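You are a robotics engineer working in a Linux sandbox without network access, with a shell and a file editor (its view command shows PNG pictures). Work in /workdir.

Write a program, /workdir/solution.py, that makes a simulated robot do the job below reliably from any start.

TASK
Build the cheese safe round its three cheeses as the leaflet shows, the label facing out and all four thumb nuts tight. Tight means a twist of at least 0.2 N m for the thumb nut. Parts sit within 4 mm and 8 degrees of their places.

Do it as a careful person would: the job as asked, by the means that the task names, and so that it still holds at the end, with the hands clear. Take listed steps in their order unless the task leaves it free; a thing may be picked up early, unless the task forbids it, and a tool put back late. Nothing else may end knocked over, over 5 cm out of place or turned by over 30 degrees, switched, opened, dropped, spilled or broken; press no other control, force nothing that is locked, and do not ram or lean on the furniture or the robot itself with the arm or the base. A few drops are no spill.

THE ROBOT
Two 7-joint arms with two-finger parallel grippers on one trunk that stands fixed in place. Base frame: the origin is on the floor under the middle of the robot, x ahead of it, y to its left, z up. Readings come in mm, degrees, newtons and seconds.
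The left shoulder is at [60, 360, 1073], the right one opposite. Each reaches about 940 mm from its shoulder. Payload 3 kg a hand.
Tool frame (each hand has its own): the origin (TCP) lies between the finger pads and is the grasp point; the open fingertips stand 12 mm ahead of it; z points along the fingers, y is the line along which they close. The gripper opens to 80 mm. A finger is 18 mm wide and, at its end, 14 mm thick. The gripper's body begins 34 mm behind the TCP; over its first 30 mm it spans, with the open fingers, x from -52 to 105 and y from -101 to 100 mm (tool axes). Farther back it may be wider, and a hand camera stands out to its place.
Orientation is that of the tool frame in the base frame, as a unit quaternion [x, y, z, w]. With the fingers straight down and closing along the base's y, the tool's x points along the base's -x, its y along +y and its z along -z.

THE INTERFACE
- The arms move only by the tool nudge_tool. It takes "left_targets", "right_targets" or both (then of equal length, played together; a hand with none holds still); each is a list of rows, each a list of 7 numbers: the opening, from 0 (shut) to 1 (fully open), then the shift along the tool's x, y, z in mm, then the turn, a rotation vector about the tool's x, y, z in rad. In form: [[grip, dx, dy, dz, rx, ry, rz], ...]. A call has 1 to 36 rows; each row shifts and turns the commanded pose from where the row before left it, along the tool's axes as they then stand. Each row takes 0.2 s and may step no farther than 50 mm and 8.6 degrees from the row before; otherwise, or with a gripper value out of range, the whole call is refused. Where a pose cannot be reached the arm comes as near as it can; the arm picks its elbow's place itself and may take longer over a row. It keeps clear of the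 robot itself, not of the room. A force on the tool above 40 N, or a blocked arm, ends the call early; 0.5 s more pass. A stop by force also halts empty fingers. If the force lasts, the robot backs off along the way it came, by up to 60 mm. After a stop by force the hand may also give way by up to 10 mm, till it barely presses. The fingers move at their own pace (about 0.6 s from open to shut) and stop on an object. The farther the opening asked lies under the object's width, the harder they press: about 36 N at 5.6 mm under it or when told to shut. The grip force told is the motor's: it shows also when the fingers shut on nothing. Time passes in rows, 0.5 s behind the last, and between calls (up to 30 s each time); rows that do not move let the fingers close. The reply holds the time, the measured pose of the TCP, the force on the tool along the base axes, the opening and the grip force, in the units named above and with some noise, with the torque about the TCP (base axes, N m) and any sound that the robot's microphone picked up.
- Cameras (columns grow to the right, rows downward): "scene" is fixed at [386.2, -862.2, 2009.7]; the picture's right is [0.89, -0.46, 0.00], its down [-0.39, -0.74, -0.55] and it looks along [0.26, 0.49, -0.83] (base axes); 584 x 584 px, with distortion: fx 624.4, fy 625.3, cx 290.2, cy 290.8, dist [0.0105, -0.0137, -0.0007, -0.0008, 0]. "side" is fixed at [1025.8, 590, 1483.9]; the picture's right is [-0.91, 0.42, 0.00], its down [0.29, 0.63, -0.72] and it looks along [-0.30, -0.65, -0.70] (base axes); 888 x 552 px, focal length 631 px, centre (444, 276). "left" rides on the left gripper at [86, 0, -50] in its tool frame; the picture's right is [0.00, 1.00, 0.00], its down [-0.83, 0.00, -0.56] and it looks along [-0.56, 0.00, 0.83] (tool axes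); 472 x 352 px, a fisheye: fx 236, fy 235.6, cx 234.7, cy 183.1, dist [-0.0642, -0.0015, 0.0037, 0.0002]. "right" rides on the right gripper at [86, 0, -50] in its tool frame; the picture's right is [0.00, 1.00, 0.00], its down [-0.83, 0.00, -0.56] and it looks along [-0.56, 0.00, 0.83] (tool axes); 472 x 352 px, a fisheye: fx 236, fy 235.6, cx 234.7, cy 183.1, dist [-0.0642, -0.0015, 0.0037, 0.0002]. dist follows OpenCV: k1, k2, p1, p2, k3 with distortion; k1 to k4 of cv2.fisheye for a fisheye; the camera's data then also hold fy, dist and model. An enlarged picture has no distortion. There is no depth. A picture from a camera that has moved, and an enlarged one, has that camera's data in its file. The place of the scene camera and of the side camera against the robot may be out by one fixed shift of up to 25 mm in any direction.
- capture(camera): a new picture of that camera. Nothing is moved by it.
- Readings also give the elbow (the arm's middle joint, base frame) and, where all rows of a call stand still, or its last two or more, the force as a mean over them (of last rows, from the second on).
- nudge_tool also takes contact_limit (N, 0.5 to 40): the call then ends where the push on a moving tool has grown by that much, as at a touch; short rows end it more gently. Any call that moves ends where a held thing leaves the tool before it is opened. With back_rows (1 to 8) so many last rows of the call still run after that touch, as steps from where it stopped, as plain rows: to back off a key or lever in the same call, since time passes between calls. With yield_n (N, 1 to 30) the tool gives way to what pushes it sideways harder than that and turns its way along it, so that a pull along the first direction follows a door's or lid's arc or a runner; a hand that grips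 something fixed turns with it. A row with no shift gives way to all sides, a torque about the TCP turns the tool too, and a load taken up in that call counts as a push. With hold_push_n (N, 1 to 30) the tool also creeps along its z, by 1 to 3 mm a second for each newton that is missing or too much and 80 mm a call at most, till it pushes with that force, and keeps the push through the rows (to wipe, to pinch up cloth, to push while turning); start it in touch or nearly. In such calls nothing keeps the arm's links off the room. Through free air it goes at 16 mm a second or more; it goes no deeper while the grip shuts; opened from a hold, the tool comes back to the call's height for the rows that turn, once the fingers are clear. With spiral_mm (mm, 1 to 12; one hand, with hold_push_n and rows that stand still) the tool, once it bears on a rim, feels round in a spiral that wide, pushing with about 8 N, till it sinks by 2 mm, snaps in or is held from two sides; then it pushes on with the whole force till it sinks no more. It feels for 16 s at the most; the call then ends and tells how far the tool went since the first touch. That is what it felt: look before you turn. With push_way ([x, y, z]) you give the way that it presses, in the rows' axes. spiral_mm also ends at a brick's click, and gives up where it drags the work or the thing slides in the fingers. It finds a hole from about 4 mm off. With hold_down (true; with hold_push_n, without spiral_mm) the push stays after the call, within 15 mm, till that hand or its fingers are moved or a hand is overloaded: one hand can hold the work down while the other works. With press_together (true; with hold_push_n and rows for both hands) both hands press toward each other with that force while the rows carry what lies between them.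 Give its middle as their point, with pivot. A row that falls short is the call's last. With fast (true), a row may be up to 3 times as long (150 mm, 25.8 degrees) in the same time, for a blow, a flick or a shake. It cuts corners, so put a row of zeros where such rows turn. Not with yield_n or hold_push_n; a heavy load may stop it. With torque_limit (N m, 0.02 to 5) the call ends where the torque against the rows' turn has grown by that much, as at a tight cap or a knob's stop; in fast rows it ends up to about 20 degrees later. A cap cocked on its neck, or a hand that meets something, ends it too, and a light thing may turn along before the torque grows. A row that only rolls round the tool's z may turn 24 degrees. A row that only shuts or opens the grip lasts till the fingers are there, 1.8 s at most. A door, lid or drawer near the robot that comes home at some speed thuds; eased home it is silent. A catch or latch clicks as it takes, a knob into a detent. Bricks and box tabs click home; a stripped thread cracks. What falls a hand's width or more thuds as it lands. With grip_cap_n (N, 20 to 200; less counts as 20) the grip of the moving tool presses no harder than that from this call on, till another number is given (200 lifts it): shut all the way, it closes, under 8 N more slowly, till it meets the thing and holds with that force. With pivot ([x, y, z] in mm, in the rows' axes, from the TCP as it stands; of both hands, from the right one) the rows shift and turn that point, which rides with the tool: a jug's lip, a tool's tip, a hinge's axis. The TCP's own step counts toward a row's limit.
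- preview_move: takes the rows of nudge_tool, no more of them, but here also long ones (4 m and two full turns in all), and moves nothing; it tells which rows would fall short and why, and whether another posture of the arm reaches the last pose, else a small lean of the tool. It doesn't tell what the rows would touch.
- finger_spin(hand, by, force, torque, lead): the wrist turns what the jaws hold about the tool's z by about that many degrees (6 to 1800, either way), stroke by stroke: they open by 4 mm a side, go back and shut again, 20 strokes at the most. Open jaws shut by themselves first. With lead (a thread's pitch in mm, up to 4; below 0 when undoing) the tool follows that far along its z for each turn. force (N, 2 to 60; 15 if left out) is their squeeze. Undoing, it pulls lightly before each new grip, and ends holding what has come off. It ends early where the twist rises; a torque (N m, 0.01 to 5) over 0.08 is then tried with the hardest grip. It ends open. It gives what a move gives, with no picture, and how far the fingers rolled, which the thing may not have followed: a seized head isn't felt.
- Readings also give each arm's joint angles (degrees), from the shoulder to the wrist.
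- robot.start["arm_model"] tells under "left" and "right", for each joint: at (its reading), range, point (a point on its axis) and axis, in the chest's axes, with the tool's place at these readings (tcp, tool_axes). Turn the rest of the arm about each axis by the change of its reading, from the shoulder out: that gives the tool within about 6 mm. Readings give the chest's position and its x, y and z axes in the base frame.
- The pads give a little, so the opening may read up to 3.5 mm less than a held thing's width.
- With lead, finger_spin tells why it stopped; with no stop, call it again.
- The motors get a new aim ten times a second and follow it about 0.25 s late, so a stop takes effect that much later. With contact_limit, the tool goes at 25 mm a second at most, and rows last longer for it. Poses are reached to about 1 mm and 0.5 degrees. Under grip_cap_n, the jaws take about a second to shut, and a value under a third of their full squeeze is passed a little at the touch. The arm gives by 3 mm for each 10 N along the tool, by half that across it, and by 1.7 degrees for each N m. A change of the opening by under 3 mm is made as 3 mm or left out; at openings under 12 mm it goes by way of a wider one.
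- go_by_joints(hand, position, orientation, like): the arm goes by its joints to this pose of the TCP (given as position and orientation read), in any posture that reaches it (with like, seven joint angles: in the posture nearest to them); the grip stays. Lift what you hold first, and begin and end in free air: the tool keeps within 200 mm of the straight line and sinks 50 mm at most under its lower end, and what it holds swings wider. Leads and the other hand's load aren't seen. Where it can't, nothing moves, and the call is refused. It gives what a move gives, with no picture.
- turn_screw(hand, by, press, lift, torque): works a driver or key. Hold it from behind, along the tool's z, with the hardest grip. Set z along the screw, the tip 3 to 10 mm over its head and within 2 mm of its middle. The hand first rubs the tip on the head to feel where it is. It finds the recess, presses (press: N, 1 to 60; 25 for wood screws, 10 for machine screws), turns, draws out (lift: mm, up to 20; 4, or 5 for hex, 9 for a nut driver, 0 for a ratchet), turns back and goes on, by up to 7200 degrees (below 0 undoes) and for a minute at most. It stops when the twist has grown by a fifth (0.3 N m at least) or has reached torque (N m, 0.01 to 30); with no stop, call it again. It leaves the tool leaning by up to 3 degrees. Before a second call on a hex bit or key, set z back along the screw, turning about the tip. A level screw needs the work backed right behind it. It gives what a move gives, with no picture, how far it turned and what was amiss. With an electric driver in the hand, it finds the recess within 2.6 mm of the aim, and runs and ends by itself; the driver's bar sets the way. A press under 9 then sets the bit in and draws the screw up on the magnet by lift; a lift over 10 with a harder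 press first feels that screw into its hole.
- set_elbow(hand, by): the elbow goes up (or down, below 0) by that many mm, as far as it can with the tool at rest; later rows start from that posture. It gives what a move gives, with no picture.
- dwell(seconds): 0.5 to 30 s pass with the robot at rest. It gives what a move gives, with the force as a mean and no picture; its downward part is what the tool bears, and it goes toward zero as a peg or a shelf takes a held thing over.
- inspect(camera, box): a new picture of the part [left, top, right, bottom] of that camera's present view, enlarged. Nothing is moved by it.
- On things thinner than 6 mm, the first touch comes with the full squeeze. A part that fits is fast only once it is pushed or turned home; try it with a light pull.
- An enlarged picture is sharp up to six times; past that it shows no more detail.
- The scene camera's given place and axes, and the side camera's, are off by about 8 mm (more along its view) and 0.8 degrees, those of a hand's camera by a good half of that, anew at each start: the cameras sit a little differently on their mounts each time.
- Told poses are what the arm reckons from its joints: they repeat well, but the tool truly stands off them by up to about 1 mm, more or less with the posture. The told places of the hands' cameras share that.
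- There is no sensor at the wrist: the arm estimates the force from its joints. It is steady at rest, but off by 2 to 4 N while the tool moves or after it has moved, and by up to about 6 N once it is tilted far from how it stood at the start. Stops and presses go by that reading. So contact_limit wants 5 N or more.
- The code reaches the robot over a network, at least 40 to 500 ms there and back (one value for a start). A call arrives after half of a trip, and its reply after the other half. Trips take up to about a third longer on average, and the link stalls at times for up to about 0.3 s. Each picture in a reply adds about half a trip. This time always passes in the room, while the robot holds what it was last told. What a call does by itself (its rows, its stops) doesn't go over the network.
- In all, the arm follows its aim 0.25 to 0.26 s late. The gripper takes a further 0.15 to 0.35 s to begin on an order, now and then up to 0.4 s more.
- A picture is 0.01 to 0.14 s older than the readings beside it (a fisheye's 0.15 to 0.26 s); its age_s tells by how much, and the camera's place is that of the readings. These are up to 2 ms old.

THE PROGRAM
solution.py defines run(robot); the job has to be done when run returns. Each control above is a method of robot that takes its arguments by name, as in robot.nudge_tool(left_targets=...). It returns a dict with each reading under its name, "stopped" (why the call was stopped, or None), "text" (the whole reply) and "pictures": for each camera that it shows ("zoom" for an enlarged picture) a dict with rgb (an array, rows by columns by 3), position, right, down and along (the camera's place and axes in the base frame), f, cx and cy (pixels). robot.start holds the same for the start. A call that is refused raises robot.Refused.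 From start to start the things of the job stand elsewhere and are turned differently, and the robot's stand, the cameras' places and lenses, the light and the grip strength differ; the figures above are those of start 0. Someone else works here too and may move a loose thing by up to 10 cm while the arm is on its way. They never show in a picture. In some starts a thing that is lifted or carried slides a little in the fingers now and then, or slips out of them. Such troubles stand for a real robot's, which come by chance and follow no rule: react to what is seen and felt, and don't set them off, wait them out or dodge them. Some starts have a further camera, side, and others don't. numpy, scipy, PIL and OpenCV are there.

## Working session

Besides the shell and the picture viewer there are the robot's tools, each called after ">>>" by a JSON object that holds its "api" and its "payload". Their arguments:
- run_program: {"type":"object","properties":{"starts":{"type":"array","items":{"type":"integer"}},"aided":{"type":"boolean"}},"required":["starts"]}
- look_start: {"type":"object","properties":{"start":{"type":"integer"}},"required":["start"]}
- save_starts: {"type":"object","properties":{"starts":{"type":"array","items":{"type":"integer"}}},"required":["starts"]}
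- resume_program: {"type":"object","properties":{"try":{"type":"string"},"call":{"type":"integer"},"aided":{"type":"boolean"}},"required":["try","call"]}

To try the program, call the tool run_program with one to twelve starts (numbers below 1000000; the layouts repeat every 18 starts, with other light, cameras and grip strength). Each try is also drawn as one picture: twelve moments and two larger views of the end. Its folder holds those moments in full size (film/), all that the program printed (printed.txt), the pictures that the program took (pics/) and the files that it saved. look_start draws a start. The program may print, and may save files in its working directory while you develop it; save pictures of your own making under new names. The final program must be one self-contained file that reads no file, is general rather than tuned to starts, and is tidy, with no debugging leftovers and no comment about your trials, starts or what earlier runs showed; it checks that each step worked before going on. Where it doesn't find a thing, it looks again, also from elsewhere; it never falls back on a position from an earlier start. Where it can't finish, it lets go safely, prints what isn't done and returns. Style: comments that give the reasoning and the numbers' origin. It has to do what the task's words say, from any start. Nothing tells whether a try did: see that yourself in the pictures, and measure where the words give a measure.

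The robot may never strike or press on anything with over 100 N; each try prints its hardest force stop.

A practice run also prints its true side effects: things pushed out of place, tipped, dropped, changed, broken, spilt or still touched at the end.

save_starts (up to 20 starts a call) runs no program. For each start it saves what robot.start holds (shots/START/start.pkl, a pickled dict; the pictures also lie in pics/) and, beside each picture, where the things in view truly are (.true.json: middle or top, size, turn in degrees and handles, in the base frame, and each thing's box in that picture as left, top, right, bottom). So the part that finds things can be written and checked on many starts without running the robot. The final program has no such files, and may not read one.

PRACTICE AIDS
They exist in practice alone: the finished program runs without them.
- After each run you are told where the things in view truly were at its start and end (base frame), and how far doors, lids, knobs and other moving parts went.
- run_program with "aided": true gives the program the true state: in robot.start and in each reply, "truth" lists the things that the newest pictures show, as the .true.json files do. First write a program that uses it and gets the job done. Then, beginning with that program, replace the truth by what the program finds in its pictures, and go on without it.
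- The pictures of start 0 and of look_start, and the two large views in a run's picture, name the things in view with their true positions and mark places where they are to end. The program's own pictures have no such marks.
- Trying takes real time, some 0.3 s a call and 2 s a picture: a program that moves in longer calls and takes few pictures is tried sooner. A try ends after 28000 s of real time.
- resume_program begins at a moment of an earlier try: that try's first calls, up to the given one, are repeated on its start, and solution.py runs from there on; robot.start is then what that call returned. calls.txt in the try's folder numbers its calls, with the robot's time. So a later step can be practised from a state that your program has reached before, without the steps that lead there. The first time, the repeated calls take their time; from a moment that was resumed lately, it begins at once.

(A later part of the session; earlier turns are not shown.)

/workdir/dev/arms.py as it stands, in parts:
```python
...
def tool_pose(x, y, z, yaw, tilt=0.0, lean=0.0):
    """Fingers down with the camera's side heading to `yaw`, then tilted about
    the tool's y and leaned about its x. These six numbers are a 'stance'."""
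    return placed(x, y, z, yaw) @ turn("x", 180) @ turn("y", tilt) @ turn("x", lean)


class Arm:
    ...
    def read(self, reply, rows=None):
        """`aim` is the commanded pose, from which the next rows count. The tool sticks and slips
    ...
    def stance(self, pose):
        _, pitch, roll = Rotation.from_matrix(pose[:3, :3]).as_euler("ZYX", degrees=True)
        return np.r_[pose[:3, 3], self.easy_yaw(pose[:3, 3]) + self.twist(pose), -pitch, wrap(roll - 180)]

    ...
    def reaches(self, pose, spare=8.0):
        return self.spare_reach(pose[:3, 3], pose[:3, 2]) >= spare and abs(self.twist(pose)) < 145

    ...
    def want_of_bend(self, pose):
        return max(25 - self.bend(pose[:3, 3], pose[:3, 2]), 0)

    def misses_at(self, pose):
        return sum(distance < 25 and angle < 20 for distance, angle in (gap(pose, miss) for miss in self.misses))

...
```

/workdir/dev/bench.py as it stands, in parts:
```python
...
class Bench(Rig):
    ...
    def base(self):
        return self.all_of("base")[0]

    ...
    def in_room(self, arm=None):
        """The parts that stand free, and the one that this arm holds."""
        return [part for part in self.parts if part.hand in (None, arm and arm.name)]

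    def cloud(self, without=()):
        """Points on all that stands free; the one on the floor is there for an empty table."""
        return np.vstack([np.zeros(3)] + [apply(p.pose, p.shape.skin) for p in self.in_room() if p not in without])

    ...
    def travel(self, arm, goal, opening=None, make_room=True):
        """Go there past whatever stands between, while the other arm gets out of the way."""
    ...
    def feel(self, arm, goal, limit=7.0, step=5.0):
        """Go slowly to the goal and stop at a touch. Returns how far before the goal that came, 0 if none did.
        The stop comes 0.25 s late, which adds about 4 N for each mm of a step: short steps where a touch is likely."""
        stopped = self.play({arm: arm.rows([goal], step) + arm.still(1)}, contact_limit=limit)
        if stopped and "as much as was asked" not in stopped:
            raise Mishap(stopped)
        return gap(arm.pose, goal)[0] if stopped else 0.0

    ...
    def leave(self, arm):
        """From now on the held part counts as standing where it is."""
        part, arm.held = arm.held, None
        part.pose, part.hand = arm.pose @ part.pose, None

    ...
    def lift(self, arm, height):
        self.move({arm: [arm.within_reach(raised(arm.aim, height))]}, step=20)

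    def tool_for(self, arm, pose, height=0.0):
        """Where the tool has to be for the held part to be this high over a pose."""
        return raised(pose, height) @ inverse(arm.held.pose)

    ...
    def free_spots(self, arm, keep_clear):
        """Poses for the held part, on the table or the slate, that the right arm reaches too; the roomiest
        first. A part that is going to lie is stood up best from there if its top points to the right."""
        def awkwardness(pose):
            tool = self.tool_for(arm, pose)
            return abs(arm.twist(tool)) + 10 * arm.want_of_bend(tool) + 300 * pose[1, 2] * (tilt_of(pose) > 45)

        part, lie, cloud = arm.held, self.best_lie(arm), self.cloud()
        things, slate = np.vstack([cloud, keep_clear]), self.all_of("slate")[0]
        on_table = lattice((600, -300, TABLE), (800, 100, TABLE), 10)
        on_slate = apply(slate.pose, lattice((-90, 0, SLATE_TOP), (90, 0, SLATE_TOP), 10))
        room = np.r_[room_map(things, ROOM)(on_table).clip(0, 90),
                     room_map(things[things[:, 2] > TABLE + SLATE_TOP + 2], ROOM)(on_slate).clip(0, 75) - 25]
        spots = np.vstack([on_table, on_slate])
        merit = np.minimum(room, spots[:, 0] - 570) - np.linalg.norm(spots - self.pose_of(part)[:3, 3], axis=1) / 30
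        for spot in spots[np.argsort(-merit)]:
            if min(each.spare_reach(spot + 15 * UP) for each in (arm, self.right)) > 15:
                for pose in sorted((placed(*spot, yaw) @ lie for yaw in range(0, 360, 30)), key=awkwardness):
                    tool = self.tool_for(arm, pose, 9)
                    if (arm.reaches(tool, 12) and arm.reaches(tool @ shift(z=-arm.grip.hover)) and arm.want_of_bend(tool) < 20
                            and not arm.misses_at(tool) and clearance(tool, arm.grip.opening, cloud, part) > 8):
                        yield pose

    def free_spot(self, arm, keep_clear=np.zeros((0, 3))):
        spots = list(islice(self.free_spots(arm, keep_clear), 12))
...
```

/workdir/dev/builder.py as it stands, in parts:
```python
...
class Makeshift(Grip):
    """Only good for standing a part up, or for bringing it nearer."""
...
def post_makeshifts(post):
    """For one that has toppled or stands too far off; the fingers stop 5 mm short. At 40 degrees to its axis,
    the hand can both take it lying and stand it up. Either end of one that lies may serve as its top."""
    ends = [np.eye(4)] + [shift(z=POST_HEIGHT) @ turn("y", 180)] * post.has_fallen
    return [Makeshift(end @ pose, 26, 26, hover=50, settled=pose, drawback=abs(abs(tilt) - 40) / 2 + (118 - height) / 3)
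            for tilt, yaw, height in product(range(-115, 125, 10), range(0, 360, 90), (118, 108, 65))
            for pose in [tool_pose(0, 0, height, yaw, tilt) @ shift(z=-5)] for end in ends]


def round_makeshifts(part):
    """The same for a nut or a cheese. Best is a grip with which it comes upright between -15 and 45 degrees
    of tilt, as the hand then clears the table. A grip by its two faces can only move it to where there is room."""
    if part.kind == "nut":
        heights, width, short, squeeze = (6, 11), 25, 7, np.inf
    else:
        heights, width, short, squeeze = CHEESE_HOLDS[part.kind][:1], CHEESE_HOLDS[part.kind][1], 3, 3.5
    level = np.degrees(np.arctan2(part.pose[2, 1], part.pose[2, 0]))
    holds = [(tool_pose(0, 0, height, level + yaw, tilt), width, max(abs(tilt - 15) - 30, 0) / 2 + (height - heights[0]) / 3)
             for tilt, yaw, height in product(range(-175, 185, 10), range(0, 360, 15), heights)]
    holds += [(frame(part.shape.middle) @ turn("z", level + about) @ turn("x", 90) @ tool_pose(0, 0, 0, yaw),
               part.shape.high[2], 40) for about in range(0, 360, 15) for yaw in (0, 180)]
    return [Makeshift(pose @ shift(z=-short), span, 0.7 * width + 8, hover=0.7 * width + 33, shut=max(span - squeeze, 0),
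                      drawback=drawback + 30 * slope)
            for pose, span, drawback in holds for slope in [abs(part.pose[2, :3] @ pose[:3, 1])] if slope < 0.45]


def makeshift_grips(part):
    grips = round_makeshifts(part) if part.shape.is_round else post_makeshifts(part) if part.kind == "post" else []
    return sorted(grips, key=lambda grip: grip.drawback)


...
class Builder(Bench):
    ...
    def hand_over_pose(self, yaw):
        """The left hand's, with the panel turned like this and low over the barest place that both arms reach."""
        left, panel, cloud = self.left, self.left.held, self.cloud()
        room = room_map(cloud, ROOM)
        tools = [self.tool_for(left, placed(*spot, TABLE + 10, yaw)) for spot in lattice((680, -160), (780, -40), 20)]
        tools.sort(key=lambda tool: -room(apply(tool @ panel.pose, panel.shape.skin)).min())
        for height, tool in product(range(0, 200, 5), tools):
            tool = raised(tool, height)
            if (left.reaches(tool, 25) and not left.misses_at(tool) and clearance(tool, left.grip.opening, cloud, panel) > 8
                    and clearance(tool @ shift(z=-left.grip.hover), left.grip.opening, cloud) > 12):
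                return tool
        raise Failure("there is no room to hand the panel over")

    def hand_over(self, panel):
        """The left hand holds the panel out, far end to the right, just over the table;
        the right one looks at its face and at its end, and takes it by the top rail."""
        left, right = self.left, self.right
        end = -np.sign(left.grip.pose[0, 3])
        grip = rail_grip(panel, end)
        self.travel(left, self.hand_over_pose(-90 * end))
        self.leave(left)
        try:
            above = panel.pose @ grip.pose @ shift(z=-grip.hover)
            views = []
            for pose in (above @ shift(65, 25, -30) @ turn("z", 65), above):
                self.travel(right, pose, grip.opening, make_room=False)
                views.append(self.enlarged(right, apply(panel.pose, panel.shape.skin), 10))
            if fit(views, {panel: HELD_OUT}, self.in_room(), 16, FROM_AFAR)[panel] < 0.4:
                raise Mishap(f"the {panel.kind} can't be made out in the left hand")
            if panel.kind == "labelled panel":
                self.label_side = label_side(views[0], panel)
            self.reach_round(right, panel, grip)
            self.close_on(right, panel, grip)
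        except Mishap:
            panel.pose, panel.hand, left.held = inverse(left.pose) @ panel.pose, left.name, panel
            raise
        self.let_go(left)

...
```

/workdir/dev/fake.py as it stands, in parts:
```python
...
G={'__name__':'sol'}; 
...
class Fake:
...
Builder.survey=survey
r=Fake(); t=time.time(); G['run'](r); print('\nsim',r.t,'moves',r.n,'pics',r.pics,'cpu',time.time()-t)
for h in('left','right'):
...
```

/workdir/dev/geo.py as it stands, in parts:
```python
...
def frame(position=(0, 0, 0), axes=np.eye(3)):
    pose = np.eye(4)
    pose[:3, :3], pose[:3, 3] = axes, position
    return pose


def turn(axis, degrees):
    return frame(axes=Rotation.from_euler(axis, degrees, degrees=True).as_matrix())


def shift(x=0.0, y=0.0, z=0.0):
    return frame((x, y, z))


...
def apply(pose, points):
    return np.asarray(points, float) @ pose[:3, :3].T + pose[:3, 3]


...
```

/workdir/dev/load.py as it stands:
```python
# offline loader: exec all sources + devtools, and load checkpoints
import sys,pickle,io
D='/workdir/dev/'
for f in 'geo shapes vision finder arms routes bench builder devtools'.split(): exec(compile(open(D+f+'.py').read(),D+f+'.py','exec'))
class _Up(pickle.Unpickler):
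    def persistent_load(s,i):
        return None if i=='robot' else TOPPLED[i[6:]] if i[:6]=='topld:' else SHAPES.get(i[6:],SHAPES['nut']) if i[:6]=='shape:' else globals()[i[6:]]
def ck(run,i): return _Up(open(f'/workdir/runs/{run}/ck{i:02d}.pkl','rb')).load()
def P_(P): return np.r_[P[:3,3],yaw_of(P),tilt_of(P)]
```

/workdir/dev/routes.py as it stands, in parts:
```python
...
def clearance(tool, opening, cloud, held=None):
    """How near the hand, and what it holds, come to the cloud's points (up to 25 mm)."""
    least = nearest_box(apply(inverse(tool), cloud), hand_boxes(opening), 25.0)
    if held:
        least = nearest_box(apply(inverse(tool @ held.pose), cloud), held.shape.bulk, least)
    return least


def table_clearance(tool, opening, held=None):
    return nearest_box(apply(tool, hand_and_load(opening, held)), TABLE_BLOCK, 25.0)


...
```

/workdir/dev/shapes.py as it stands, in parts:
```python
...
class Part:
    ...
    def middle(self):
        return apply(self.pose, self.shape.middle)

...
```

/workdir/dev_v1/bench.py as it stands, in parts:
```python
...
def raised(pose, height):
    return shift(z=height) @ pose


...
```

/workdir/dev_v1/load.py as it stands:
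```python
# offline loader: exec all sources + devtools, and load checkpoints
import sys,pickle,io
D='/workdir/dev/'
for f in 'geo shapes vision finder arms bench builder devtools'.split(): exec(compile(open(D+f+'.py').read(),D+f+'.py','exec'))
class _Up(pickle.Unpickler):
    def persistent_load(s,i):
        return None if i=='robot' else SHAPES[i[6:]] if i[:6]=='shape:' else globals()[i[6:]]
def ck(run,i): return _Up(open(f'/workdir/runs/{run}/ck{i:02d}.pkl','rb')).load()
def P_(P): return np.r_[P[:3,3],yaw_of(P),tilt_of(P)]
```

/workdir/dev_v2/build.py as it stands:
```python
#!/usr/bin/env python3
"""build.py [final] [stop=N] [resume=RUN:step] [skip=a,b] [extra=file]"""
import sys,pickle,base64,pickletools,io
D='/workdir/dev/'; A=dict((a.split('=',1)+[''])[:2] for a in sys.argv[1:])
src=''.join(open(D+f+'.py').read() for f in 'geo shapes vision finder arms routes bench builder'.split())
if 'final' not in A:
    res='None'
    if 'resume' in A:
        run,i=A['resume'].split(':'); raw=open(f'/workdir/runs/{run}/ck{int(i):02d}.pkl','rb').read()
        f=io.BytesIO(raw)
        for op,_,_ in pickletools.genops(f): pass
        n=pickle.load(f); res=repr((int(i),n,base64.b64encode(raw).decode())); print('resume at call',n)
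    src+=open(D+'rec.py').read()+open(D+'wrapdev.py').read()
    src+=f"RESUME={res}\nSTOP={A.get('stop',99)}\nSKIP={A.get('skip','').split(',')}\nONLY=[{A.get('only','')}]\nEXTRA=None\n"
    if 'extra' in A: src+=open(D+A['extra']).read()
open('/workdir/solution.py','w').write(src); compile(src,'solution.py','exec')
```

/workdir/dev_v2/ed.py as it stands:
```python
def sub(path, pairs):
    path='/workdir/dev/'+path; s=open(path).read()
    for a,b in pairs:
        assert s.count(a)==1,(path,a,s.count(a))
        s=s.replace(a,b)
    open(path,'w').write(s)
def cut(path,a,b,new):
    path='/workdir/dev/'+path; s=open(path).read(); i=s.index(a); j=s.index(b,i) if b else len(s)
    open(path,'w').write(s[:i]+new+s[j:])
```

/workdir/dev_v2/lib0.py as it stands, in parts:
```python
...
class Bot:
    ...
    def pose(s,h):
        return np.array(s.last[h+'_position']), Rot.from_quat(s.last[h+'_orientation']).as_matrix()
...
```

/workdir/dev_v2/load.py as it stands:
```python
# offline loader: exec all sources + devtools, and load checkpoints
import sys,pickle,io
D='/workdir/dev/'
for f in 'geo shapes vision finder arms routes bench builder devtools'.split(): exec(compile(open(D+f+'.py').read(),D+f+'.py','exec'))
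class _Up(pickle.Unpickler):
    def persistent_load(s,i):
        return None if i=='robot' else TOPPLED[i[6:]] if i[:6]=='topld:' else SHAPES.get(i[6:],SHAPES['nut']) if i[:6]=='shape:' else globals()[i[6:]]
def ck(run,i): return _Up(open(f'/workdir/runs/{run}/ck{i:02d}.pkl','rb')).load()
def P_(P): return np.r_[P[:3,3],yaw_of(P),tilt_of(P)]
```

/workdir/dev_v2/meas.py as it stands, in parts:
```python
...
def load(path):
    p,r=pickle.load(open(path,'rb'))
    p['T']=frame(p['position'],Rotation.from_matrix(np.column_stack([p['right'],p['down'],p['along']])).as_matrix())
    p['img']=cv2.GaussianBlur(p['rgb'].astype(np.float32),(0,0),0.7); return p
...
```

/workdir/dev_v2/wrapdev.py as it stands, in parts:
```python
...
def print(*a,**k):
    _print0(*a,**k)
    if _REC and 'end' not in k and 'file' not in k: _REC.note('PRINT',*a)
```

```bash
cd /workdir/dev; cat finder.py | sed -n 1,267p
```

```text
# ----------------------------------------------------------------------------
# Finding parts whose places are not known
# ----------------------------------------------------------------------------

# Tone and its spread for each material, measured against the table's tone in
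# the same camera, which cancels that camera's colour cast and brightness.
COLOURS = {
    "table": ((0.0, 0.0, 0.0), (0.07, 0.07, 0.9)),
    "wood": ((0.35, -0.19, -0.03), (0.07, 0.1, 0.4)),
    "pale wood": ((0.27, -0.07, 0.36), (0.08, 0.09, 0.4)),
    "cream": ((0.14, 0.11, 0.47), (0.08, 0.08, 0.35)),
    "blue": ((-0.15, 0.31, 0.0), (0.13, 0.15, 0.5)),
    "brass": ((0.32, -0.85, 0.0), (0.2, 0.4, 0.9)),
    "white": ((0.12, 0.19, 0.62), (0.09, 0.1, 0.3)),
    "grey": ((0.11, 0.21, -0.05), (0.07, 0.08, 0.3)),
    "orange": ((0.45, -0.36, 0.26), (0.09, 0.11, 0.3)),
    "dark": ((0.11, 0.24, -0.6), (0.08, 0.1, 0.35)),
}


def tone(rgb):
    """Red against green, blue against green, and green, as logarithms."""
    red, green, blue = np.moveaxis(np.log(rgb + 4), -1, 0)
    return np.stack([red - green, blue - green, green], -1)


def learn_table_tone(view):
    """The table's tone is the commonest one where the table lies in the picture."""
    seen = apply(inverse(view.eye()), lattice((*TABLE_AREA[0], TABLE), (*TABLE_AREA[1], TABLE), 12))
    tones = tone(view.colours(to_pixels(view.lens, seen[view.shows(seen)])[None])[0])
    alike = np.linalg.norm(tones[:, None, :2] - tones[None, ::10, :2], axis=2) < 0.04
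    view.camera.table_tone = np.median(tones[alike[:, alike.sum(0).argmax()]], 0)


def likeness(view, rgb, colour):
    middle, width = COLOURS[colour]
    # In a bright picture the colour's red may lie beyond what the sensor can show.
    red, blue, green = view.camera.table_tone + middle
    expected = tone(np.minimum(np.exp(green + np.array([red, 0, blue])) - 4, 245))
    return np.exp(-0.5 * (((tone(rgb) - expected) / width) ** 2).sum(-1))


class Overhead:
    """All views laid onto one level plane. What lies in that plane agrees
    between them; what lies above or below it smears."""

    def __init__(self, views, height, low, high, pitch, colour):
        xs, ys = np.arange(low[0], high[0], pitch), np.arange(low[1], high[1], pitch)
        self.grid = np.stack(np.meshgrid(xs, ys, height, indexing="ij"), -1)[:, :, 0]
        size = self.grid.shape[:2]
        total, self.colour, self.edges = np.full(size, 1e-9), np.zeros(size), np.zeros((8, *size))
        for view in views:
            seen = apply(inverse(view.eye()), self.grid.reshape(-1, 3))
            pixels = to_pixels(view.lens, seen).reshape(*size, 2)
            distance = np.linalg.norm(seen, axis=1).reshape(size)
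            # Near and steep views count most.
            weight = view.usable(pixels) * (seen[:, 2].reshape(size) > 5) * (view.eye()[2, 3] - height) / distance ** 4
            weight *= view.lens["f"] * 1e6
            if weight.max() <= 0:
                continue
            rgb = view.colours(pixels)
            shades = cv2.GaussianBlur(np.log(rgb + 15), (0, 0), 0.7)
            by_x, by_y = np.gradient(shades, axis=(0, 1))
            for k, angle in enumerate(np.arange(8) * np.pi / 8):
                across = np.linalg.norm(by_x * np.cos(angle) + by_y * np.sin(angle), axis=2)
                along = np.linalg.norm(by_y * np.cos(angle) - by_x * np.sin(angle), axis=2)
                strength = np.maximum(across - along, 0)
                self.edges[k] += weight * cv2.dilate(strength / (strength + 0.06), np.ones((2, 2)))
            self.colour += weight * np.sqrt(likeness(view, rgb, colour))
            total += weight
        self.colour, self.edges = (self.colour / total) ** 2, self.edges / total


def top_face(shape, attitude):
    """Height, inner points, rim points and rim headings of the face that a part shows from above."""
    height = shape.top + attitude[2, 3] if tilt_of(attitude) < 1 else apply(attitude, shape.hull)[:, 2].max()
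    if shape.is_round:
        headings = np.arange(24) * np.pi / 12
        rim = shape.high[0] * np.column_stack([np.cos(headings), np.sin(headings)])
        return height, np.vstack([0.7 * rim, 0.35 * rim[::2]]), rim, headings
    points, directions = shape.seen_from(1000 * attitude[2, :3])
    points, directions = apply(attitude, points), directions @ attitude[:3, :3].T
    inner = apply(attitude, skin_of(grown(shape.boxes, -2.0), spacing=4.0))
    inner = inner[np.abs(inner[:, 2] + 2 - height) < 0.5, :2]
    inner = inner[np.linalg.norm(inner, axis=1) >= shape.bore]
    level = np.flatnonzero((np.abs(points[:, 2] - height) < 0.5) & (np.abs(directions[:, 2]) < 0.1))
    level = level[::1 + len(level) // 120]
    headings = np.arctan2(directions[level, 1], directions[level, 0]) + np.pi / 2
    return height, inner[np.linspace(0, len(inner) - 1, 41).astype(int)], points[level, :2], headings


def candidates(views, shape, low, high, count, attitude=np.eye(4)):
    """Likely poses within an area, with their scores, best first: the part's colour inside
    its top face, edges along that face's rim, and other colours round it and in its bore."""
    height, inner, rim, headings = top_face(shape, attitude)
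    half = np.abs(rim).max(0)
    radius, pitch = np.linalg.norm(half), 3.0 if half.min() > 30 else 2.0
    ring = along_edges(rectangle(*(half + 7), 0), half.sum() / 8)[0][:, :2]
    border = int((radius + 12) / pitch) + 1
    plane = Overhead(views, TABLE + height, np.subtract(low, border * pitch), np.add(high, border * pitch),
                     pitch, shape.colour)
    width = plane.colour.shape[1]
    colour, edges = plane.colour.ravel(), plane.edges.reshape(8, -1)
    core = 2 * int(half.min() / pitch) + 1
    cells = np.argwhere(cv2.blur(plane.colour, (core, core))[border:-border, border:-border] > 0.15) + border
    cells = cells @ (width, 1)
    yaws = [0.0] if shape.is_round else np.arange(0, shape.period, min(np.degrees(2 * pitch / radius), 10))
    hollow = 1 - colour[cells] if shape.bore else 1.0

    def at(points, yaw, among):
        return among[:, None] + np.rint(points @ turn("z", yaw)[:2, :2].T / pitch).astype(int) @ (width, 1)

    scores = np.zeros((len(yaws), len(cells)))
    for row, yaw in zip(scores, yaws):
        filled = hollow * colour[at(inner, yaw, cells)].mean(1) * (1 - 0.8 * colour[at(ring, yaw, cells)].mean(1))
        best = np.argsort(-filled)[:1500]
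        bins = np.rint((headings + np.radians(yaw)) * 8 / np.pi).astype(int) % 8
        row[best] = filled[best] * edges[bins, at(rim, yaw, cells[best])].mean(1) ** 2
    found, places = [], plane.grid.reshape(-1, 3)[cells, :2]
    while len(found) < count and scores.size and scores.max() > 0.003:
        row, column = np.unravel_index(scores.argmax(), scores.shape)
        pose = placed(*places[column], TABLE, yaws[row])
        found.append((pose @ attitude, scores[row, column]))
        scores[:, (np.abs((places - places[column]) @ pose[:2, :2]) < 0.8 * half + 8).all(1)] = 0
    return found


def nearest_turn(pose, yaw, period):
    """The same placing of a part that repeats every `period` degrees, turned as near to `yaw` as it can be."""
    return pose @ turn("z", period * round(wrap(yaw - yaw_of(pose)) / period))


def sighting(view, part):
    """The edges of a board in the view of a camera that may sit far off its told place."""
    best, best_support = None, 0.72
    # A camera that sits higher or lower sees the board smaller or larger.
    for lift in (0, -6, 6, -12, 12, -18, 18):
        for pose, _ in candidates([view], part.shape, part.place[:2] - 50, part.place[:2] + 50, 1, shift(z=lift)):
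            seen = Part(part.kind, nearest_turn(pose, yaw_of(part.pose), 180))
            found = fit([view], {seen: UNBOUND}, reach=6, widths=FROM_AFAR)[seen]
            if found > best_support:
                best, best_support = traces_of([view], [seen], [], 0.6)[0], found
                best.part = part
        if best_support > 0.86:
            break
    return best


def calibrate(traces):
    """Find how the cameras sit on the hands from sightings of the base and the
    roof. Returns the sightings that agree with each other."""
    traces = list(traces)
    while traces:
        priors = {t.part: (t.part.pose, STANDING) for t in traces}
        for window in (300, 30, 3):
            for trace in traces:
                trace.window = window
            solve(traces, priors, calibrate=True)
        worst = max(traces, key=lambda t: np.linalg.norm(t.view.error[:3, 3]))
        if np.linalg.norm(worst.view.error[:3, 3]) < 1.0:    # the arm itself errs by up to 1 mm
            break
        traces.remove(worst)
    return traces


def best_views(part, views, count=3):
    """The views that show the part largest."""
    def size(view):
        seen = apply(view.seen_pose(part), part.shape.skin[::5])
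        return (view.shows(seen) * view.lens["f"] ** 0.5 / np.linalg.norm(seen, axis=1) ** 2).sum()
    return sorted(views, key=size)[-count:]


def overlaps(part, others):
    """Does it take up room that others have? The box round a turned body has empty corners, 0.3 radii deep;
    the lie of a part that has toppled or is propped up is known to about 4 mm."""
    shape = part.shape
    depth = 1 + 0.3 * shape.high[0] if shape.is_round else 4.0 if tilt_of(part.pose) > 3 else 2.5
    for other in others:
        for points, inset in (other.shape.skin, 0), (other.shape.core, 3):
            points = apply(inverse(part.pose) @ other.pose, points)
            if other.kind != "stand" and nearest_box(points, shape.bulk, 1.0) < inset - depth:
                return True
    return False


def ground_at(place, others):
    """The height of the highest flat thing at a place."""
    heights = [TABLE]
    for other in others:
        spot = apply(inverse(other.pose), place)[:2]
        heights += [other.place[2] + (STAND_FLOOR if other.kind == "stand" else high[2])
                    for low, high in other.shape.boxes if ((low[:2] < spot) & (spot < high[:2])).all()]
    return max(heights)


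def make_out(guess, views, others):
    """Fit a part in each way in which it may rest about there: level, or propped up by something. Returns
    the best fit and its support. A loose fit finds edges more easily, so it has to be better by a margin."""
    shape, yaw, ground = guess.shape, yaw_of(guess.pose), ground_at(guess.middle, others)
    if shape.is_round:
        level = [np.eye(4), turn("x", 180)]
        propped = [np.eye(4)] + [turn("z", heading) @ turn("x", 100) for heading in range(0, 360, 30)]
    else:
        # A post's grooves and a short panel's length are easily mistaken by a quarter turn.
        quarters = 4 if shape.bore else 2 if guess.has_fallen and guess.kind == "short panel" else 1
        level = [turn("z", 90 * quarter) @ turn("x", 90 * guess.has_fallen) for quarter in range(quarters)]
        propped = [turn(axis, degrees) @ lie for lie in level[:2] for axis in "xy" for degrees in (-20, -8, 8, 20)]
    # Over the base, a part may also have dropped into its seat or be caught on the rods.
    seats = TABLE + np.array([FLOOR, EAVES, ROD_TOP - 6, ROD_TOP]) if max(ground, guess.place[2]) > TABLE + 15 else []
    if guess.kind in PANELS and not guess.has_fallen:   # it can't stand on anything high
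        ground, seats = min(ground, TABLE + DECK), []
    fits = []
    for attitudes, heights, sigma, margin in ((level, {TABLE, ground, *seats}, STANDING, 0),
                                              (propped, {TABLE, ground}, PROPPED, 0.08)):
        for attitude, height in product(attitudes, heights):
            part = Part(guess.kind, placed(*guess.middle[:2], height, yaw) @ shape.resting(attitude), shape=shape)
            support = fit(views, {part: sigma}, others, 8 if shape.is_round else 14, FROM_AFAR)[part]
            if apply(part.pose, shape.hull)[:, 2].min() > TABLE - 6 and not overlaps(part, others):
                fits.append((part, support - margin))
    return max(fits, key=lambda found: found[1], default=(guess, 0.0))


def likely_places(part, views, area, others):
    """Where a missing part may be, standing or toppled, likeliest first."""
    kind = part.kind
    ways = [(SHAPES[kind], np.eye(4))]
    if kind in TOPPLED:
        ways.append((TOPPLED[kind], TOPPLED[kind].resting(turn("x", 90))))
    heights = {0, 16, 16 * min(round((part.place[2] - TABLE) / 16), 10)}    # no higher than the rods
    found = [(Part(kind, pose, shape=shape), score) for (shape, attitude), height in product(ways, heights)
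             for pose, score in candidates(views, shape, *area, 7, raised(attitude, height))]
    if not part.has_fallen:     # right below, in its slot or seat, it hardly stands out
        found.append((Part(kind, placed(*part.place, yaw_of(part.pose))), 0.2))
    tried = [other for other in others if other.kind == kind]
    for guess, _ in sorted(found, key=lambda pair: -pair[1])[:24]:
        if not any(np.linalg.norm((guess.middle - other.middle)[:2]) < 10 and guess.has_fallen == other.has_fallen
                   for other in tried):
            tried.append(guess)
            guess, support = make_out(guess, best_views(guess, views), others)
            if support > 0.4:
                yield guess


def bluntness(views, panel):
    """A panel's two lower corners are cut off by 3 mm: right in them, the colour isn't that of the wood farther in."""
    changes = []
    for view, end in product(views, (-1, 1)):
        pose = view.seen_pose(panel)
        face = 3 * np.sign(inverse(pose)[1, 3])
        pair = apply(pose, [(end * (panel.shape.high[0] - inward), face, inward) for inward in (0.8, 4)])
        if view.shows(pair).all():
            corner, wood = np.log(view.colours(to_pixels(view.lens, pair)[None])[0] + 15)
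            changes.append(np.linalg.norm(corner - wood))
    return np.mean(changes or [0.5])


def oriented(found, last, views):
    """The outline doesn't tell a part's front, so it counts as having turned as little as can be
    since its last pose. A panel that lies has its foot at the blunter corners."""
    pose = found.pose
    if isinstance(found.shape, FlatPanel):
        ends = pose, pose @ shift(z=PANEL_HEIGHT) @ turn("y", 180)
        return max(ends, key=lambda end: bluntness(views, Part(found.kind, end)))
    return pose if found.shape is TOPPLED["post"] else nearest_turn(pose, yaw_of(last), found.shape.period)
```

```bash
cd /workdir/dev; python3 - <<'E'
s=open('fake.py').read()
s=s.replace("r=Fake(); t=time.time();","""_sd0=Bench.stand_down
def _sd(s):
    with open('end.pkl','wb') as f: G['_Pk'](f).dump(s)
    _sd0(s)
Bench.stand_down=_sd
r=Fake(); t=time.time();""")
open('fake.py','w').write(s)
E
for s in 36 39 43 46 48 50 40 45 49; do python3 fake.py $s clear drop=nut,post,cheese p=0.012 >/dev/null 2>&1 & if (( $(jobs -r | wc -l) >= 2 )); then wait -n; fi; done; wait
cat > /tmp/why.py <<'E'
exec(open('/workdir/dev/load.py').read())
from collections import Counter
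class U(_Up):
    def find_class(s,m,n): return globals()[n] if m=='sol' else super().find_class(m,n)
def why(b,arm,part,grips):
    c=Counter(); cloud=b.cloud([part]); bestroom=(-99,)
    for g in grips:
        tool=part.pose@g.pose
        if tool[2,2]>=-.3: c['notabove']+=1; continue
        if not arm.reaches(tool): c['reach']+=1; continue
        if arm.want_of_bend(tool)>=20: c['bend']+=1; continue
        if clearance(g.pose,g.opening,part.shape.skin)<=1: c['own']+=1; continue
        if table_clearance(tool,g.opening)<=1: c['table']+=1; continue
        room=min(clearance(tool@shift(z=-k),g.opening,cloud) for k in np.linspace(g.hover,0,3))
        if room<=1.5:
            c['room:'+min(b.in_room(),key=lambda p:99 if p is part else clearance(tool,g.opening,apply(p.pose,p.shape.skin))).kind]+=1
            if room>bestroom[0]: bestroom=(round(room,1),arm.stance(tool).round())
            continue
        c['ok']+=1
    return dict(c),bestroom
for S in map(int,sys.argv[1:]):
    b=U(open(f'/tmp/fake_start{S}/end.pkl','rb')).load()
    print('==',S,'base',P_(b.base.pose))
    for part in b.parts:
        if part.seat is None and part.has_fallen and not part.hand:
            print(part.kind,part.middle.round(),'up',part.pose[:3,2].round(2),'z row',part.pose[2,:3].round(2))
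            for arm in b.arms: print('  ',arm.name,why(b,arm,part,makeshift_grips(part)))
E
python3 /tmp/why.py 36 39 43 46 48 50 40 45 49
```

```text
== 36 base [ 671. -450.  740.  -93.    0.]
ashed cheese [ 713. -293.  758.] up [ 0.47  0.86 -0.22] z row [ 0.    0.97 -0.22]
   left ({'notabove': 156, 'reach': 108}, (-99,))
   right ({'notabove': 156, 'reach': 53, 'room:slate': 5, 'table': 29, 'room:base': 3, 'bend': 18}, (np.float64(1.2), array([ 710., -298.,  762.,  241.,    8.,    0.])))
== 39 base [ 739. -375.  740.  -95.    0.]
ashed cheese [ 771. -225.  758.] up [ 0.95  0.23 -0.22] z row [ 0.    0.97 -0.22]
   left ({'notabove': 156, 'reach': 108}, (-99,))
   right ({'notabove': 156, 'reach': 38, 'room:base': 10, 'table': 35, 'bend': 25}, (np.float64(-6.8), array([ 764., -226.,  762.,  374.,    2.,    0.])))
== 43 base [ 671. -446.  740.  -91.    0.]
goat cheese [ 878. -405.  762.] up [-0.16 -0.99  0.  ] z row [0. 1. 0.]
   left ({'notabove': 162, 'reach': 102}, (-99,))
   right ({'notabove': 162, 'reach': 83, 'table': 7, 'room:base': 8, 'bend': 4}, (np.float64(0.1), array([ 878., -405.,  765.,  262.,   -5.,   15.])))
== 46 base [ 670. -442.  740.  -88.    0.]
goat cheese [ 590. -297.  755.] up [-0. -0. -1.] z row [ 0.  0. -1.]
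   left ({'notabove': 528, 'table': 7, 'reach': 280, 'bend': 26, 'room:base': 16, 'room:slate': 4, 'room:ashed cheese': 3}, (np.float64(-1.8), array([ 589., -296.,  758.,  134.,  -25.,    0.])))
   right ({'notabove': 528, 'reach': 56, 'table': 70, 'bend': 84, 'room:base': 89, 'room:ashed cheese': 32, 'room:slate': 5}, (np.float64(0.3), array([ 590., -296.,  758.,  254.,   15.,    0.])))
== 48 base [ 667. -446.  740.  -90.    0.]
ashed cheese [ 800. -423.  758.] up [ 0.53 -0.82 -0.22] z row [ 0.    0.97 -0.22]
   left ({'notabove': 156, 'reach': 108}, (-99,))
   right ({'notabove': 156, 'reach': 45, 'room:base': 12, 'table': 32, 'bend': 19}, (np.float64(-1.6), array([ 796., -417.,  762.,  123.,   -2.,    0.])))
== 50 base [ 670. -463.  740.  -92.    0.]
ashed cheese [ 795. -439.  758.] up [-0.28 -0.93 -0.22] z row [ 0.    0.97 -0.22]
   left ({'notabove': 156, 'reach': 108}, (-99,))
   right ({'notabove': 156, 'table': 37, 'reach': 57, 'room:base': 8, 'bend': 6}, (np.float64(-5.5), array([ 796., -433.,  762.,  253.,   -8.,    0.])))
== 40 base [ 669. -446.  740.  -90.    0.]
nut [ 797. -350.  749.] up [-0. -0. -1.] z row [ 0.  0. -1.]
   left ({'notabove': 1056, 'reach': 672}, (-99,))
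   right ({'notabove': 1056, 'reach': 294, 'table': 135, 'bend': 88, 'room:long panel': 28, 'room:roof': 67, 'room:post': 44, 'room:short panel': 6, 'room:base': 8, 'room:nut': 2}, (np.float64(-0.7), array([ 798., -348.,  758.,  246.,   25.,   -0.])))
== 45 base [ 670. -459.  740.  -93.    0.]
post [ 796. -421.  753.] up [0.09 1.   0.  ] z row [ 0. -1.  0.]
   left ({'notabove': 456, 'reach': 120}, (-99,))
   right ({'notabove': 456, 'room:base': 34, 'room:post': 42, 'reach': 12, 'table': 16, 'own': 16}, (np.float64(-2.5), array([ 796., -422.,  758.,   85.,    5.,    0.])))
== 49 base [ 666. -458.  740.  -91.    0.]
post [ 828. -520.  753.] up [-0.92 -0.4   0.  ] z row [0. 1. 0.]
   left ({'notabove': 456, 'reach': 120}, (-99,))
   right ({'notabove': 456, 'reach': 89, 'bend': 9, 'table': 3, 'room:post': 12, 'room:base': 5, 'own': 2}, (np.float64(-4.4), array([ 876., -500.,  758.,  203.,  -15.,    0.])))
```

```bash
cd /workdir/dev; cat > e6.py <<'E'
exec(open('ed.py').read())
sub('builder.py',[
("""    return [Makeshift(end @ pose, 26, 26, hover=50, settled=pose, drawback=abs(abs(tilt) - 40) / 2 + (118 - height) / 3)
            for tilt, yaw, height in product(range(-115, 125, 10), range(0, 360, 90), (118, 108, 65))
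""","""    return [Makeshift(end @ pose, 26, 26, hover=50, settled=pose, margin=margin,
                      drawback=abs(abs(tilt) - 40) / 2 + (118 - height) / 3 + 4 * (6.5 - margin))
            for tilt, yaw, height, margin in product(range(-115, 125, 10), range(0, 360, 90), (118, 108, 65), (6.5, 3))
"""),
("""    holds += [(frame(part.shape.middle) @ turn("z", level + about) @ turn("x", 90) @ tool_pose(0, 0, 0, yaw),
               part.shape.high[2], 40) for about in range(0, 360, 15) for yaw in (0, 180)]
    return [Makeshift(pose @ shift(z=-short), span, 0.7 * width + 8, hover=0.7 * width + 33, shut=max(span - squeeze, 0),
                      drawback=drawback + 30 * slope)
            for pose, span, drawback in holds for slope in [abs(part.pose[2, :3] @ pose[:3, 1])] if slope < 0.45]
""","""    holds += [(frame(part.shape.middle) @ turn("z", level + about) @ turn("x", 90) @ tool_pose(0, 0, 0, yaw),
               part.shape.high[2], 40) for about in range(0, 360, 15) for yaw in (0, 180)]
    # Where there is little room, the fingers open less widely, and take it only with their tips.
    return [Makeshift(pose @ shift(z=-short - less), span, 0.7 * width + 8, hover=0.7 * width + 33, margin=6.5 - less,
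                      shut=max(span - squeeze, 0), drawback=drawback + 30 * slope + 4 * less)
            for pose, span, drawback in holds for slope in [abs(part.pose[2, :3] @ pose[:3, 1])] if slope < 0.45
            for less in (0, 3)]
"""),
("""        self.travel(left, self.hand_over_pose(-90 * end))
        self.leave(left)
""","""        pose = self.hand_over_pose(-90 * end)
        self.travel(left, raised(pose, 20))
        if self.feel(left, pose, step=4.0):     # it has sagged
            self.lift(left, 6)
        self.leave(left)
"""),
("""            if (left.reaches(tool, 25) and not left.misses_at(tool) and""","""            if (left.reaches(tool, 25) and not left.misses_at(raised(tool, 20)) and"""),
])
sub('bench.py',[
("""                    tool = self.tool_for(arm, pose, 9)
                    if (arm.reaches(tool, 12) and arm.reaches(tool @ shift(z=-arm.grip.hover)) and arm.want_of_bend(tool) < 20
                            and not arm.misses_at(tool) and clearance(tool, arm.grip.opening, cloud, part) > 8):
                        yield pose
""","""                    tool = self.tool_for(arm, pose, 9)
                    way = [tool, raised(tool, 15), tool @ shift(z=-arm.grip.hover)]
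                    if (all(arm.reaches(each, 12) and arm.want_of_bend(each) < 15 for each in way) and not arm.misses_at(tool)
                            and min(clearance(tool, arm.grip.opening, cloud, part), clearance(way[2], 80, cloud)) > 8):
                        yield pose
"""),
])
E
python3 e6.py; python3 build.py; bash fakeall.sh 36 clear drop=nut,post,cheese p=0.012; bash fsum.sh 8 2 | cut -c1-420
```

```text
== 0 sim 1296 cpu 31 | ashed cheese [ 713 -293 758.] yaw 151 tilt 103;ashed cheese [ 770 -240 764.] yaw 0 tilt 0;ashed cheese [ 767 -245 758.] yaw -157 tilt 103;ashed cheese [ 783 -301 758.] yaw 137 tilt 103;ashed cheese [ 780 -250 762.] yaw -60 tilt 90;ashed cheese [ 770 -210 764.] yaw 0 tilt 0;post [725 168 753.] yaw -89 tilt 90;post [750 10 753.] yaw -120 tilt 90;
!! close right None 0.7 25.0 [ 742. -162.  800.  300.   55.   -0.] post
!! preview short left
== 1 sim 1111 cpu 18 | post [710 128 753.] yaw -142 tilt 90;post [720 60 805.] yaw 0 tilt 0;nut [ 745 -170 752.] yaw 53 tilt 90;nut [ 750 -160 749.] yaw 0 tilt 0;
!! close left post 0.7 25.0 [743.  85. 809. 128.  15.   0.] labelled panel
== 2 sim 1186 cpu 21 | washed cheese [ 823 -421 762.] yaw -102 tilt 90;washed cheese [ 769 -264 762.] yaw -78 tilt 90;washed cheese [ 730 -240 762.] yaw -60 tilt 90;washed cheese [ 730 -240 758.] yaw 0 tilt 0;post [ 837 -372 753.] yaw -162 tilt 90;post [ 829 -164 753.] yaw -64 tilt 90;post [ 800 -150 805.] yaw 0 tilt 0;
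!! preview short right
!! close right None 1.5 25.0 [ 730. -185.  799.  270.   55.   -0.] post
== 3 FAILED washed cheese Failure('no washed cheese can be taken where it is') sim 422 cpu 92 | goat cheese [ 706 -226 762.] yaw -85 tilt 90;goat cheese [ 750 -160 762.] yaw -90 tilt 90;goat cheese [ 800 -220 755.] yaw 0 tilt 0;ashed cheese [ 743 -209 758.] yaw 104 tilt 103;ashed cheese [630 60 764.] yaw 0 tilt 0;ashed cheese [692 -64 758.] yaw 14 tilt 103;ashed cheese [630 60 764.] yaw 0 tilt 0;ashed cheese [727 -71
!! close right None 0.3 25.0 [ 772. -172.  799.  300.   56.    0.] post
!! close right goat cheese 0.0 25.0 [ 743. -326.  785.   85.   -0.    0.] rack
== 4 FAILED nut 4 Failure('no nut can be taken where it is') sim 1223 cpu 90 | post [ 765 -288 753.] yaw 38 tilt 90;post [ 800 -240 805.] yaw 0 tilt 0;post [ 848 -488 753.] yaw 94 tilt 90;post [ 835 -246 753.] yaw -137 tilt 90;post [ 800 -240 805.] yaw 0 tilt 0;nut [735 -53 752.] yaw -131 tilt 90;nut [670 100 749.] yaw 0 tilt 0;nut [ 750 -197 749.] yaw 109 tilt 180;
!! preview short right
!! preview short right
== 5 sim 1171 cpu 26 | post [ 765 -166 753.] yaw -175 tilt 90;post [ 780 -230 805.] yaw 0 tilt 0;nut [ 690 -289 749.] yaw 144 tilt 180;nut [ 750 -230 752.] yaw -60 tilt 90;nut [ 750 -230 749.] yaw 0 tilt 0;
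!! joints right wrist [8, 39, 4, 107, -13, 2, 9] [770, -191, 865, 194, -32, 0] post
!! close right nut -3.7 15.0 [ 693. -285.  772.  234.   45.    0.] roof
== 6 sim 1095 cpu 14 | nut [650 167 752.] yaw -82 tilt 90;nut [660 100 749.] yaw 0 tilt 0;
== 7 sim 1328 cpu 36 | goat cheese [ 709 -247 762.] yaw -1 tilt 90;goat cheese [ 770 -230 755.] yaw 0 tilt 0;goat cheese [ 878 -412 762.] yaw -9 tilt 90;goat cheese [ 780 -230 755.] yaw 0 tilt 0;goat cheese [ 792 -217 755.] yaw 42 tilt 180;goat cheese [ 730 -260 762.] yaw -90 tilt 90;goat cheese [ 760 -240 762.] yaw -60 tilt 90;goat cheese [ 775 -271 755.] yaw -146 tilt 180;
!! preview short right
!! preview short right
== 8 sim 1194 cpu 19 | post [ 715 -148 753.] yaw 164 tilt 90;post [ 760 -200 805.] yaw 0 tilt 0;post [671 171 753.] yaw -135 tilt 90;post [730 -40 753.] yaw -120 tilt 90;post [ 752 -150 753.] yaw 61 tilt 90;post [ 800 -180 805.] yaw 0 tilt 0;nut [ 712 -195 752.] yaw -6 tilt 90;nut [ 760 -190 749.] yaw 0 tilt 0;
!! joints right wrist [44, 43, -32, 108, -3, 5, 43] [760, -195, 865, 165, -35, 0] post
== 9 FAILED post 4 Failure('the post can be neither taken nor slid where it is') sim 397 cpu 16 | post [613 178 753.] yaw 106 tilt 90;post [ 770 -200 805.] yaw 0 tilt 0;post [ 789 -253 753.] yaw -156 tilt 90;post [ 800 -260 805.] yaw 0 tilt 0;post [ 796 -421 753.] yaw -5 tilt 90;
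!! joints right wrist [56, 47, -18, 108, 6, 5, 25] [610, 63, 784, 196, -25, 0] post
!! preview short right
== 10 FAILED nut 4 Failure('no nut can be taken where it is') sim 1324 cpu 126 | goat cheese [ 719 -262 762.] yaw 127 tilt 90;goat cheese [ 780 -230 755.] yaw 0 tilt 0;goat cheese [ 590 -297 755.] yaw -1 tilt 180;goat cheese [ 780 -220 755.] yaw 120 tilt 180;goat cheese [640 60 762.] yaw 120 tilt 90;goat cheese [790 -90 762.] yaw -30 tilt 90;goat cheese [ 759 -114 762.] yaw -63 tilt 90;goat cheese [ 740 -260 755.] ya
!! preview short right
!! joints right miss [16, 78, -4, 22, -10, 112, -25] [740, -240, 859, 217, 35, 0] 
== 11 sim 1331 cpu 30 | post [ 736 -210 753.] yaw 66 tilt 90;post [ 624 -136 813.] yaw 0 tilt 0;post [ 707 -229 753.] yaw 166 tilt 90;post [ 750 -220 805.] yaw 0 tilt 0;post [ 775 -218 753.] yaw -100 tilt 90;post [ 800 -230 805.] yaw 0 tilt 0;post [ 859 -229 753.] yaw 48 tilt 90;post [ 800 -230 805.] yaw 0 tilt 0;
!! preview short left
!! preview short left
== 12 sim 1321 cpu 36 | ashed cheese [ 800 -423 758.] yaw 33 tilt 103;ashed cheese [ 730 -250 764.] yaw 0 tilt 0;post [690 -39 753.] yaw 72 tilt 90;post [770 -70 805.] yaw 0 tilt 0;post [ 791 -223 753.] yaw -180 tilt 90;post [ 800 -250 805.] yaw 0 tilt 0;nut [638 -51 749.] yaw -104 tilt 180;nut [640 -20 752.] yaw 30 tilt 90;
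!! close right None 1.8 25.0 [ 786. -226.  870.  120.  -65.    0.] labelled panel
!! close right None 1.8 25.0 [ 775. -207.  881.  120.  -65.    0.] labelled panel
== 13 FAILED post 4 Failure('the post can be neither taken nor slid where it is') sim 332 cpu 10 | post [ 828 -520 753.] yaw -67 tilt 90;
== 14 FAILED ashed cheese Failure('no ashed cheese can be taken where it is') sim 101 cpu 3 | ashed cheese [ 795 -439 758.] yaw -17 tilt 103;
== 15 sim 1288 cpu 24 | post [ 836 -379 753.] yaw -20 tilt 90;post [ 879 -346 753.] yaw 16 tilt 90;post [ 744 -265 753.] yaw 83 tilt 90;post [ 767 -244 753.] yaw 20 tilt 90;post [ 780 -220 805.] yaw 0 tilt 0;post [681 122 753.] yaw -105 tilt 90;post [780 -60 805.] yaw 0 tilt 0;post [ 741 -223 753.] yaw 83 tilt 90;
!! preview short left
!! joints left wrist [34, 33, -11, 117, -4, 3, 18] [686, 94, 866, 167, -29, 0] post
== 16 sim 1139 cpu 17 | washed cheese [ 690 -227 762.] yaw 100 tilt 90;washed cheese [ 800 -240 758.] yaw 0 tilt 0;post [ 803 -185 753.] yaw -23 tilt 90;post [ 709 -164 753.] yaw -9 tilt 90;post [ 750 -220 805.] yaw 0 tilt 0;
!! close right None 0.3 25.0 [ 772. -192.  797.  300.   55.   -0.] post
!! preview short right
== 17 sim 1347 cpu 32 | washed cheese [ 729 -290 758.] yaw -35 tilt 180;washed cheese [ 770 -250 762.] yaw -60 tilt 90;washed cheese [ 760 -250 758.] yaw 0 tilt 0;washed cheese [ 761 -236 762.] yaw 8 tilt 90;washed cheese [ 760 -260 758.] yaw 0 tilt 0;post [ 763 -271 753.] yaw -135 tilt 90;post [ 823 -296 753.] yaw -71 tilt 90;post [ 800 -250 753.] yaw -90 tilt 90;
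!! preview short right
!! joints right miss [26, 84, -16, 21, -26, 111, -53] [743, -239, 843, 250, 55, 0] 
```

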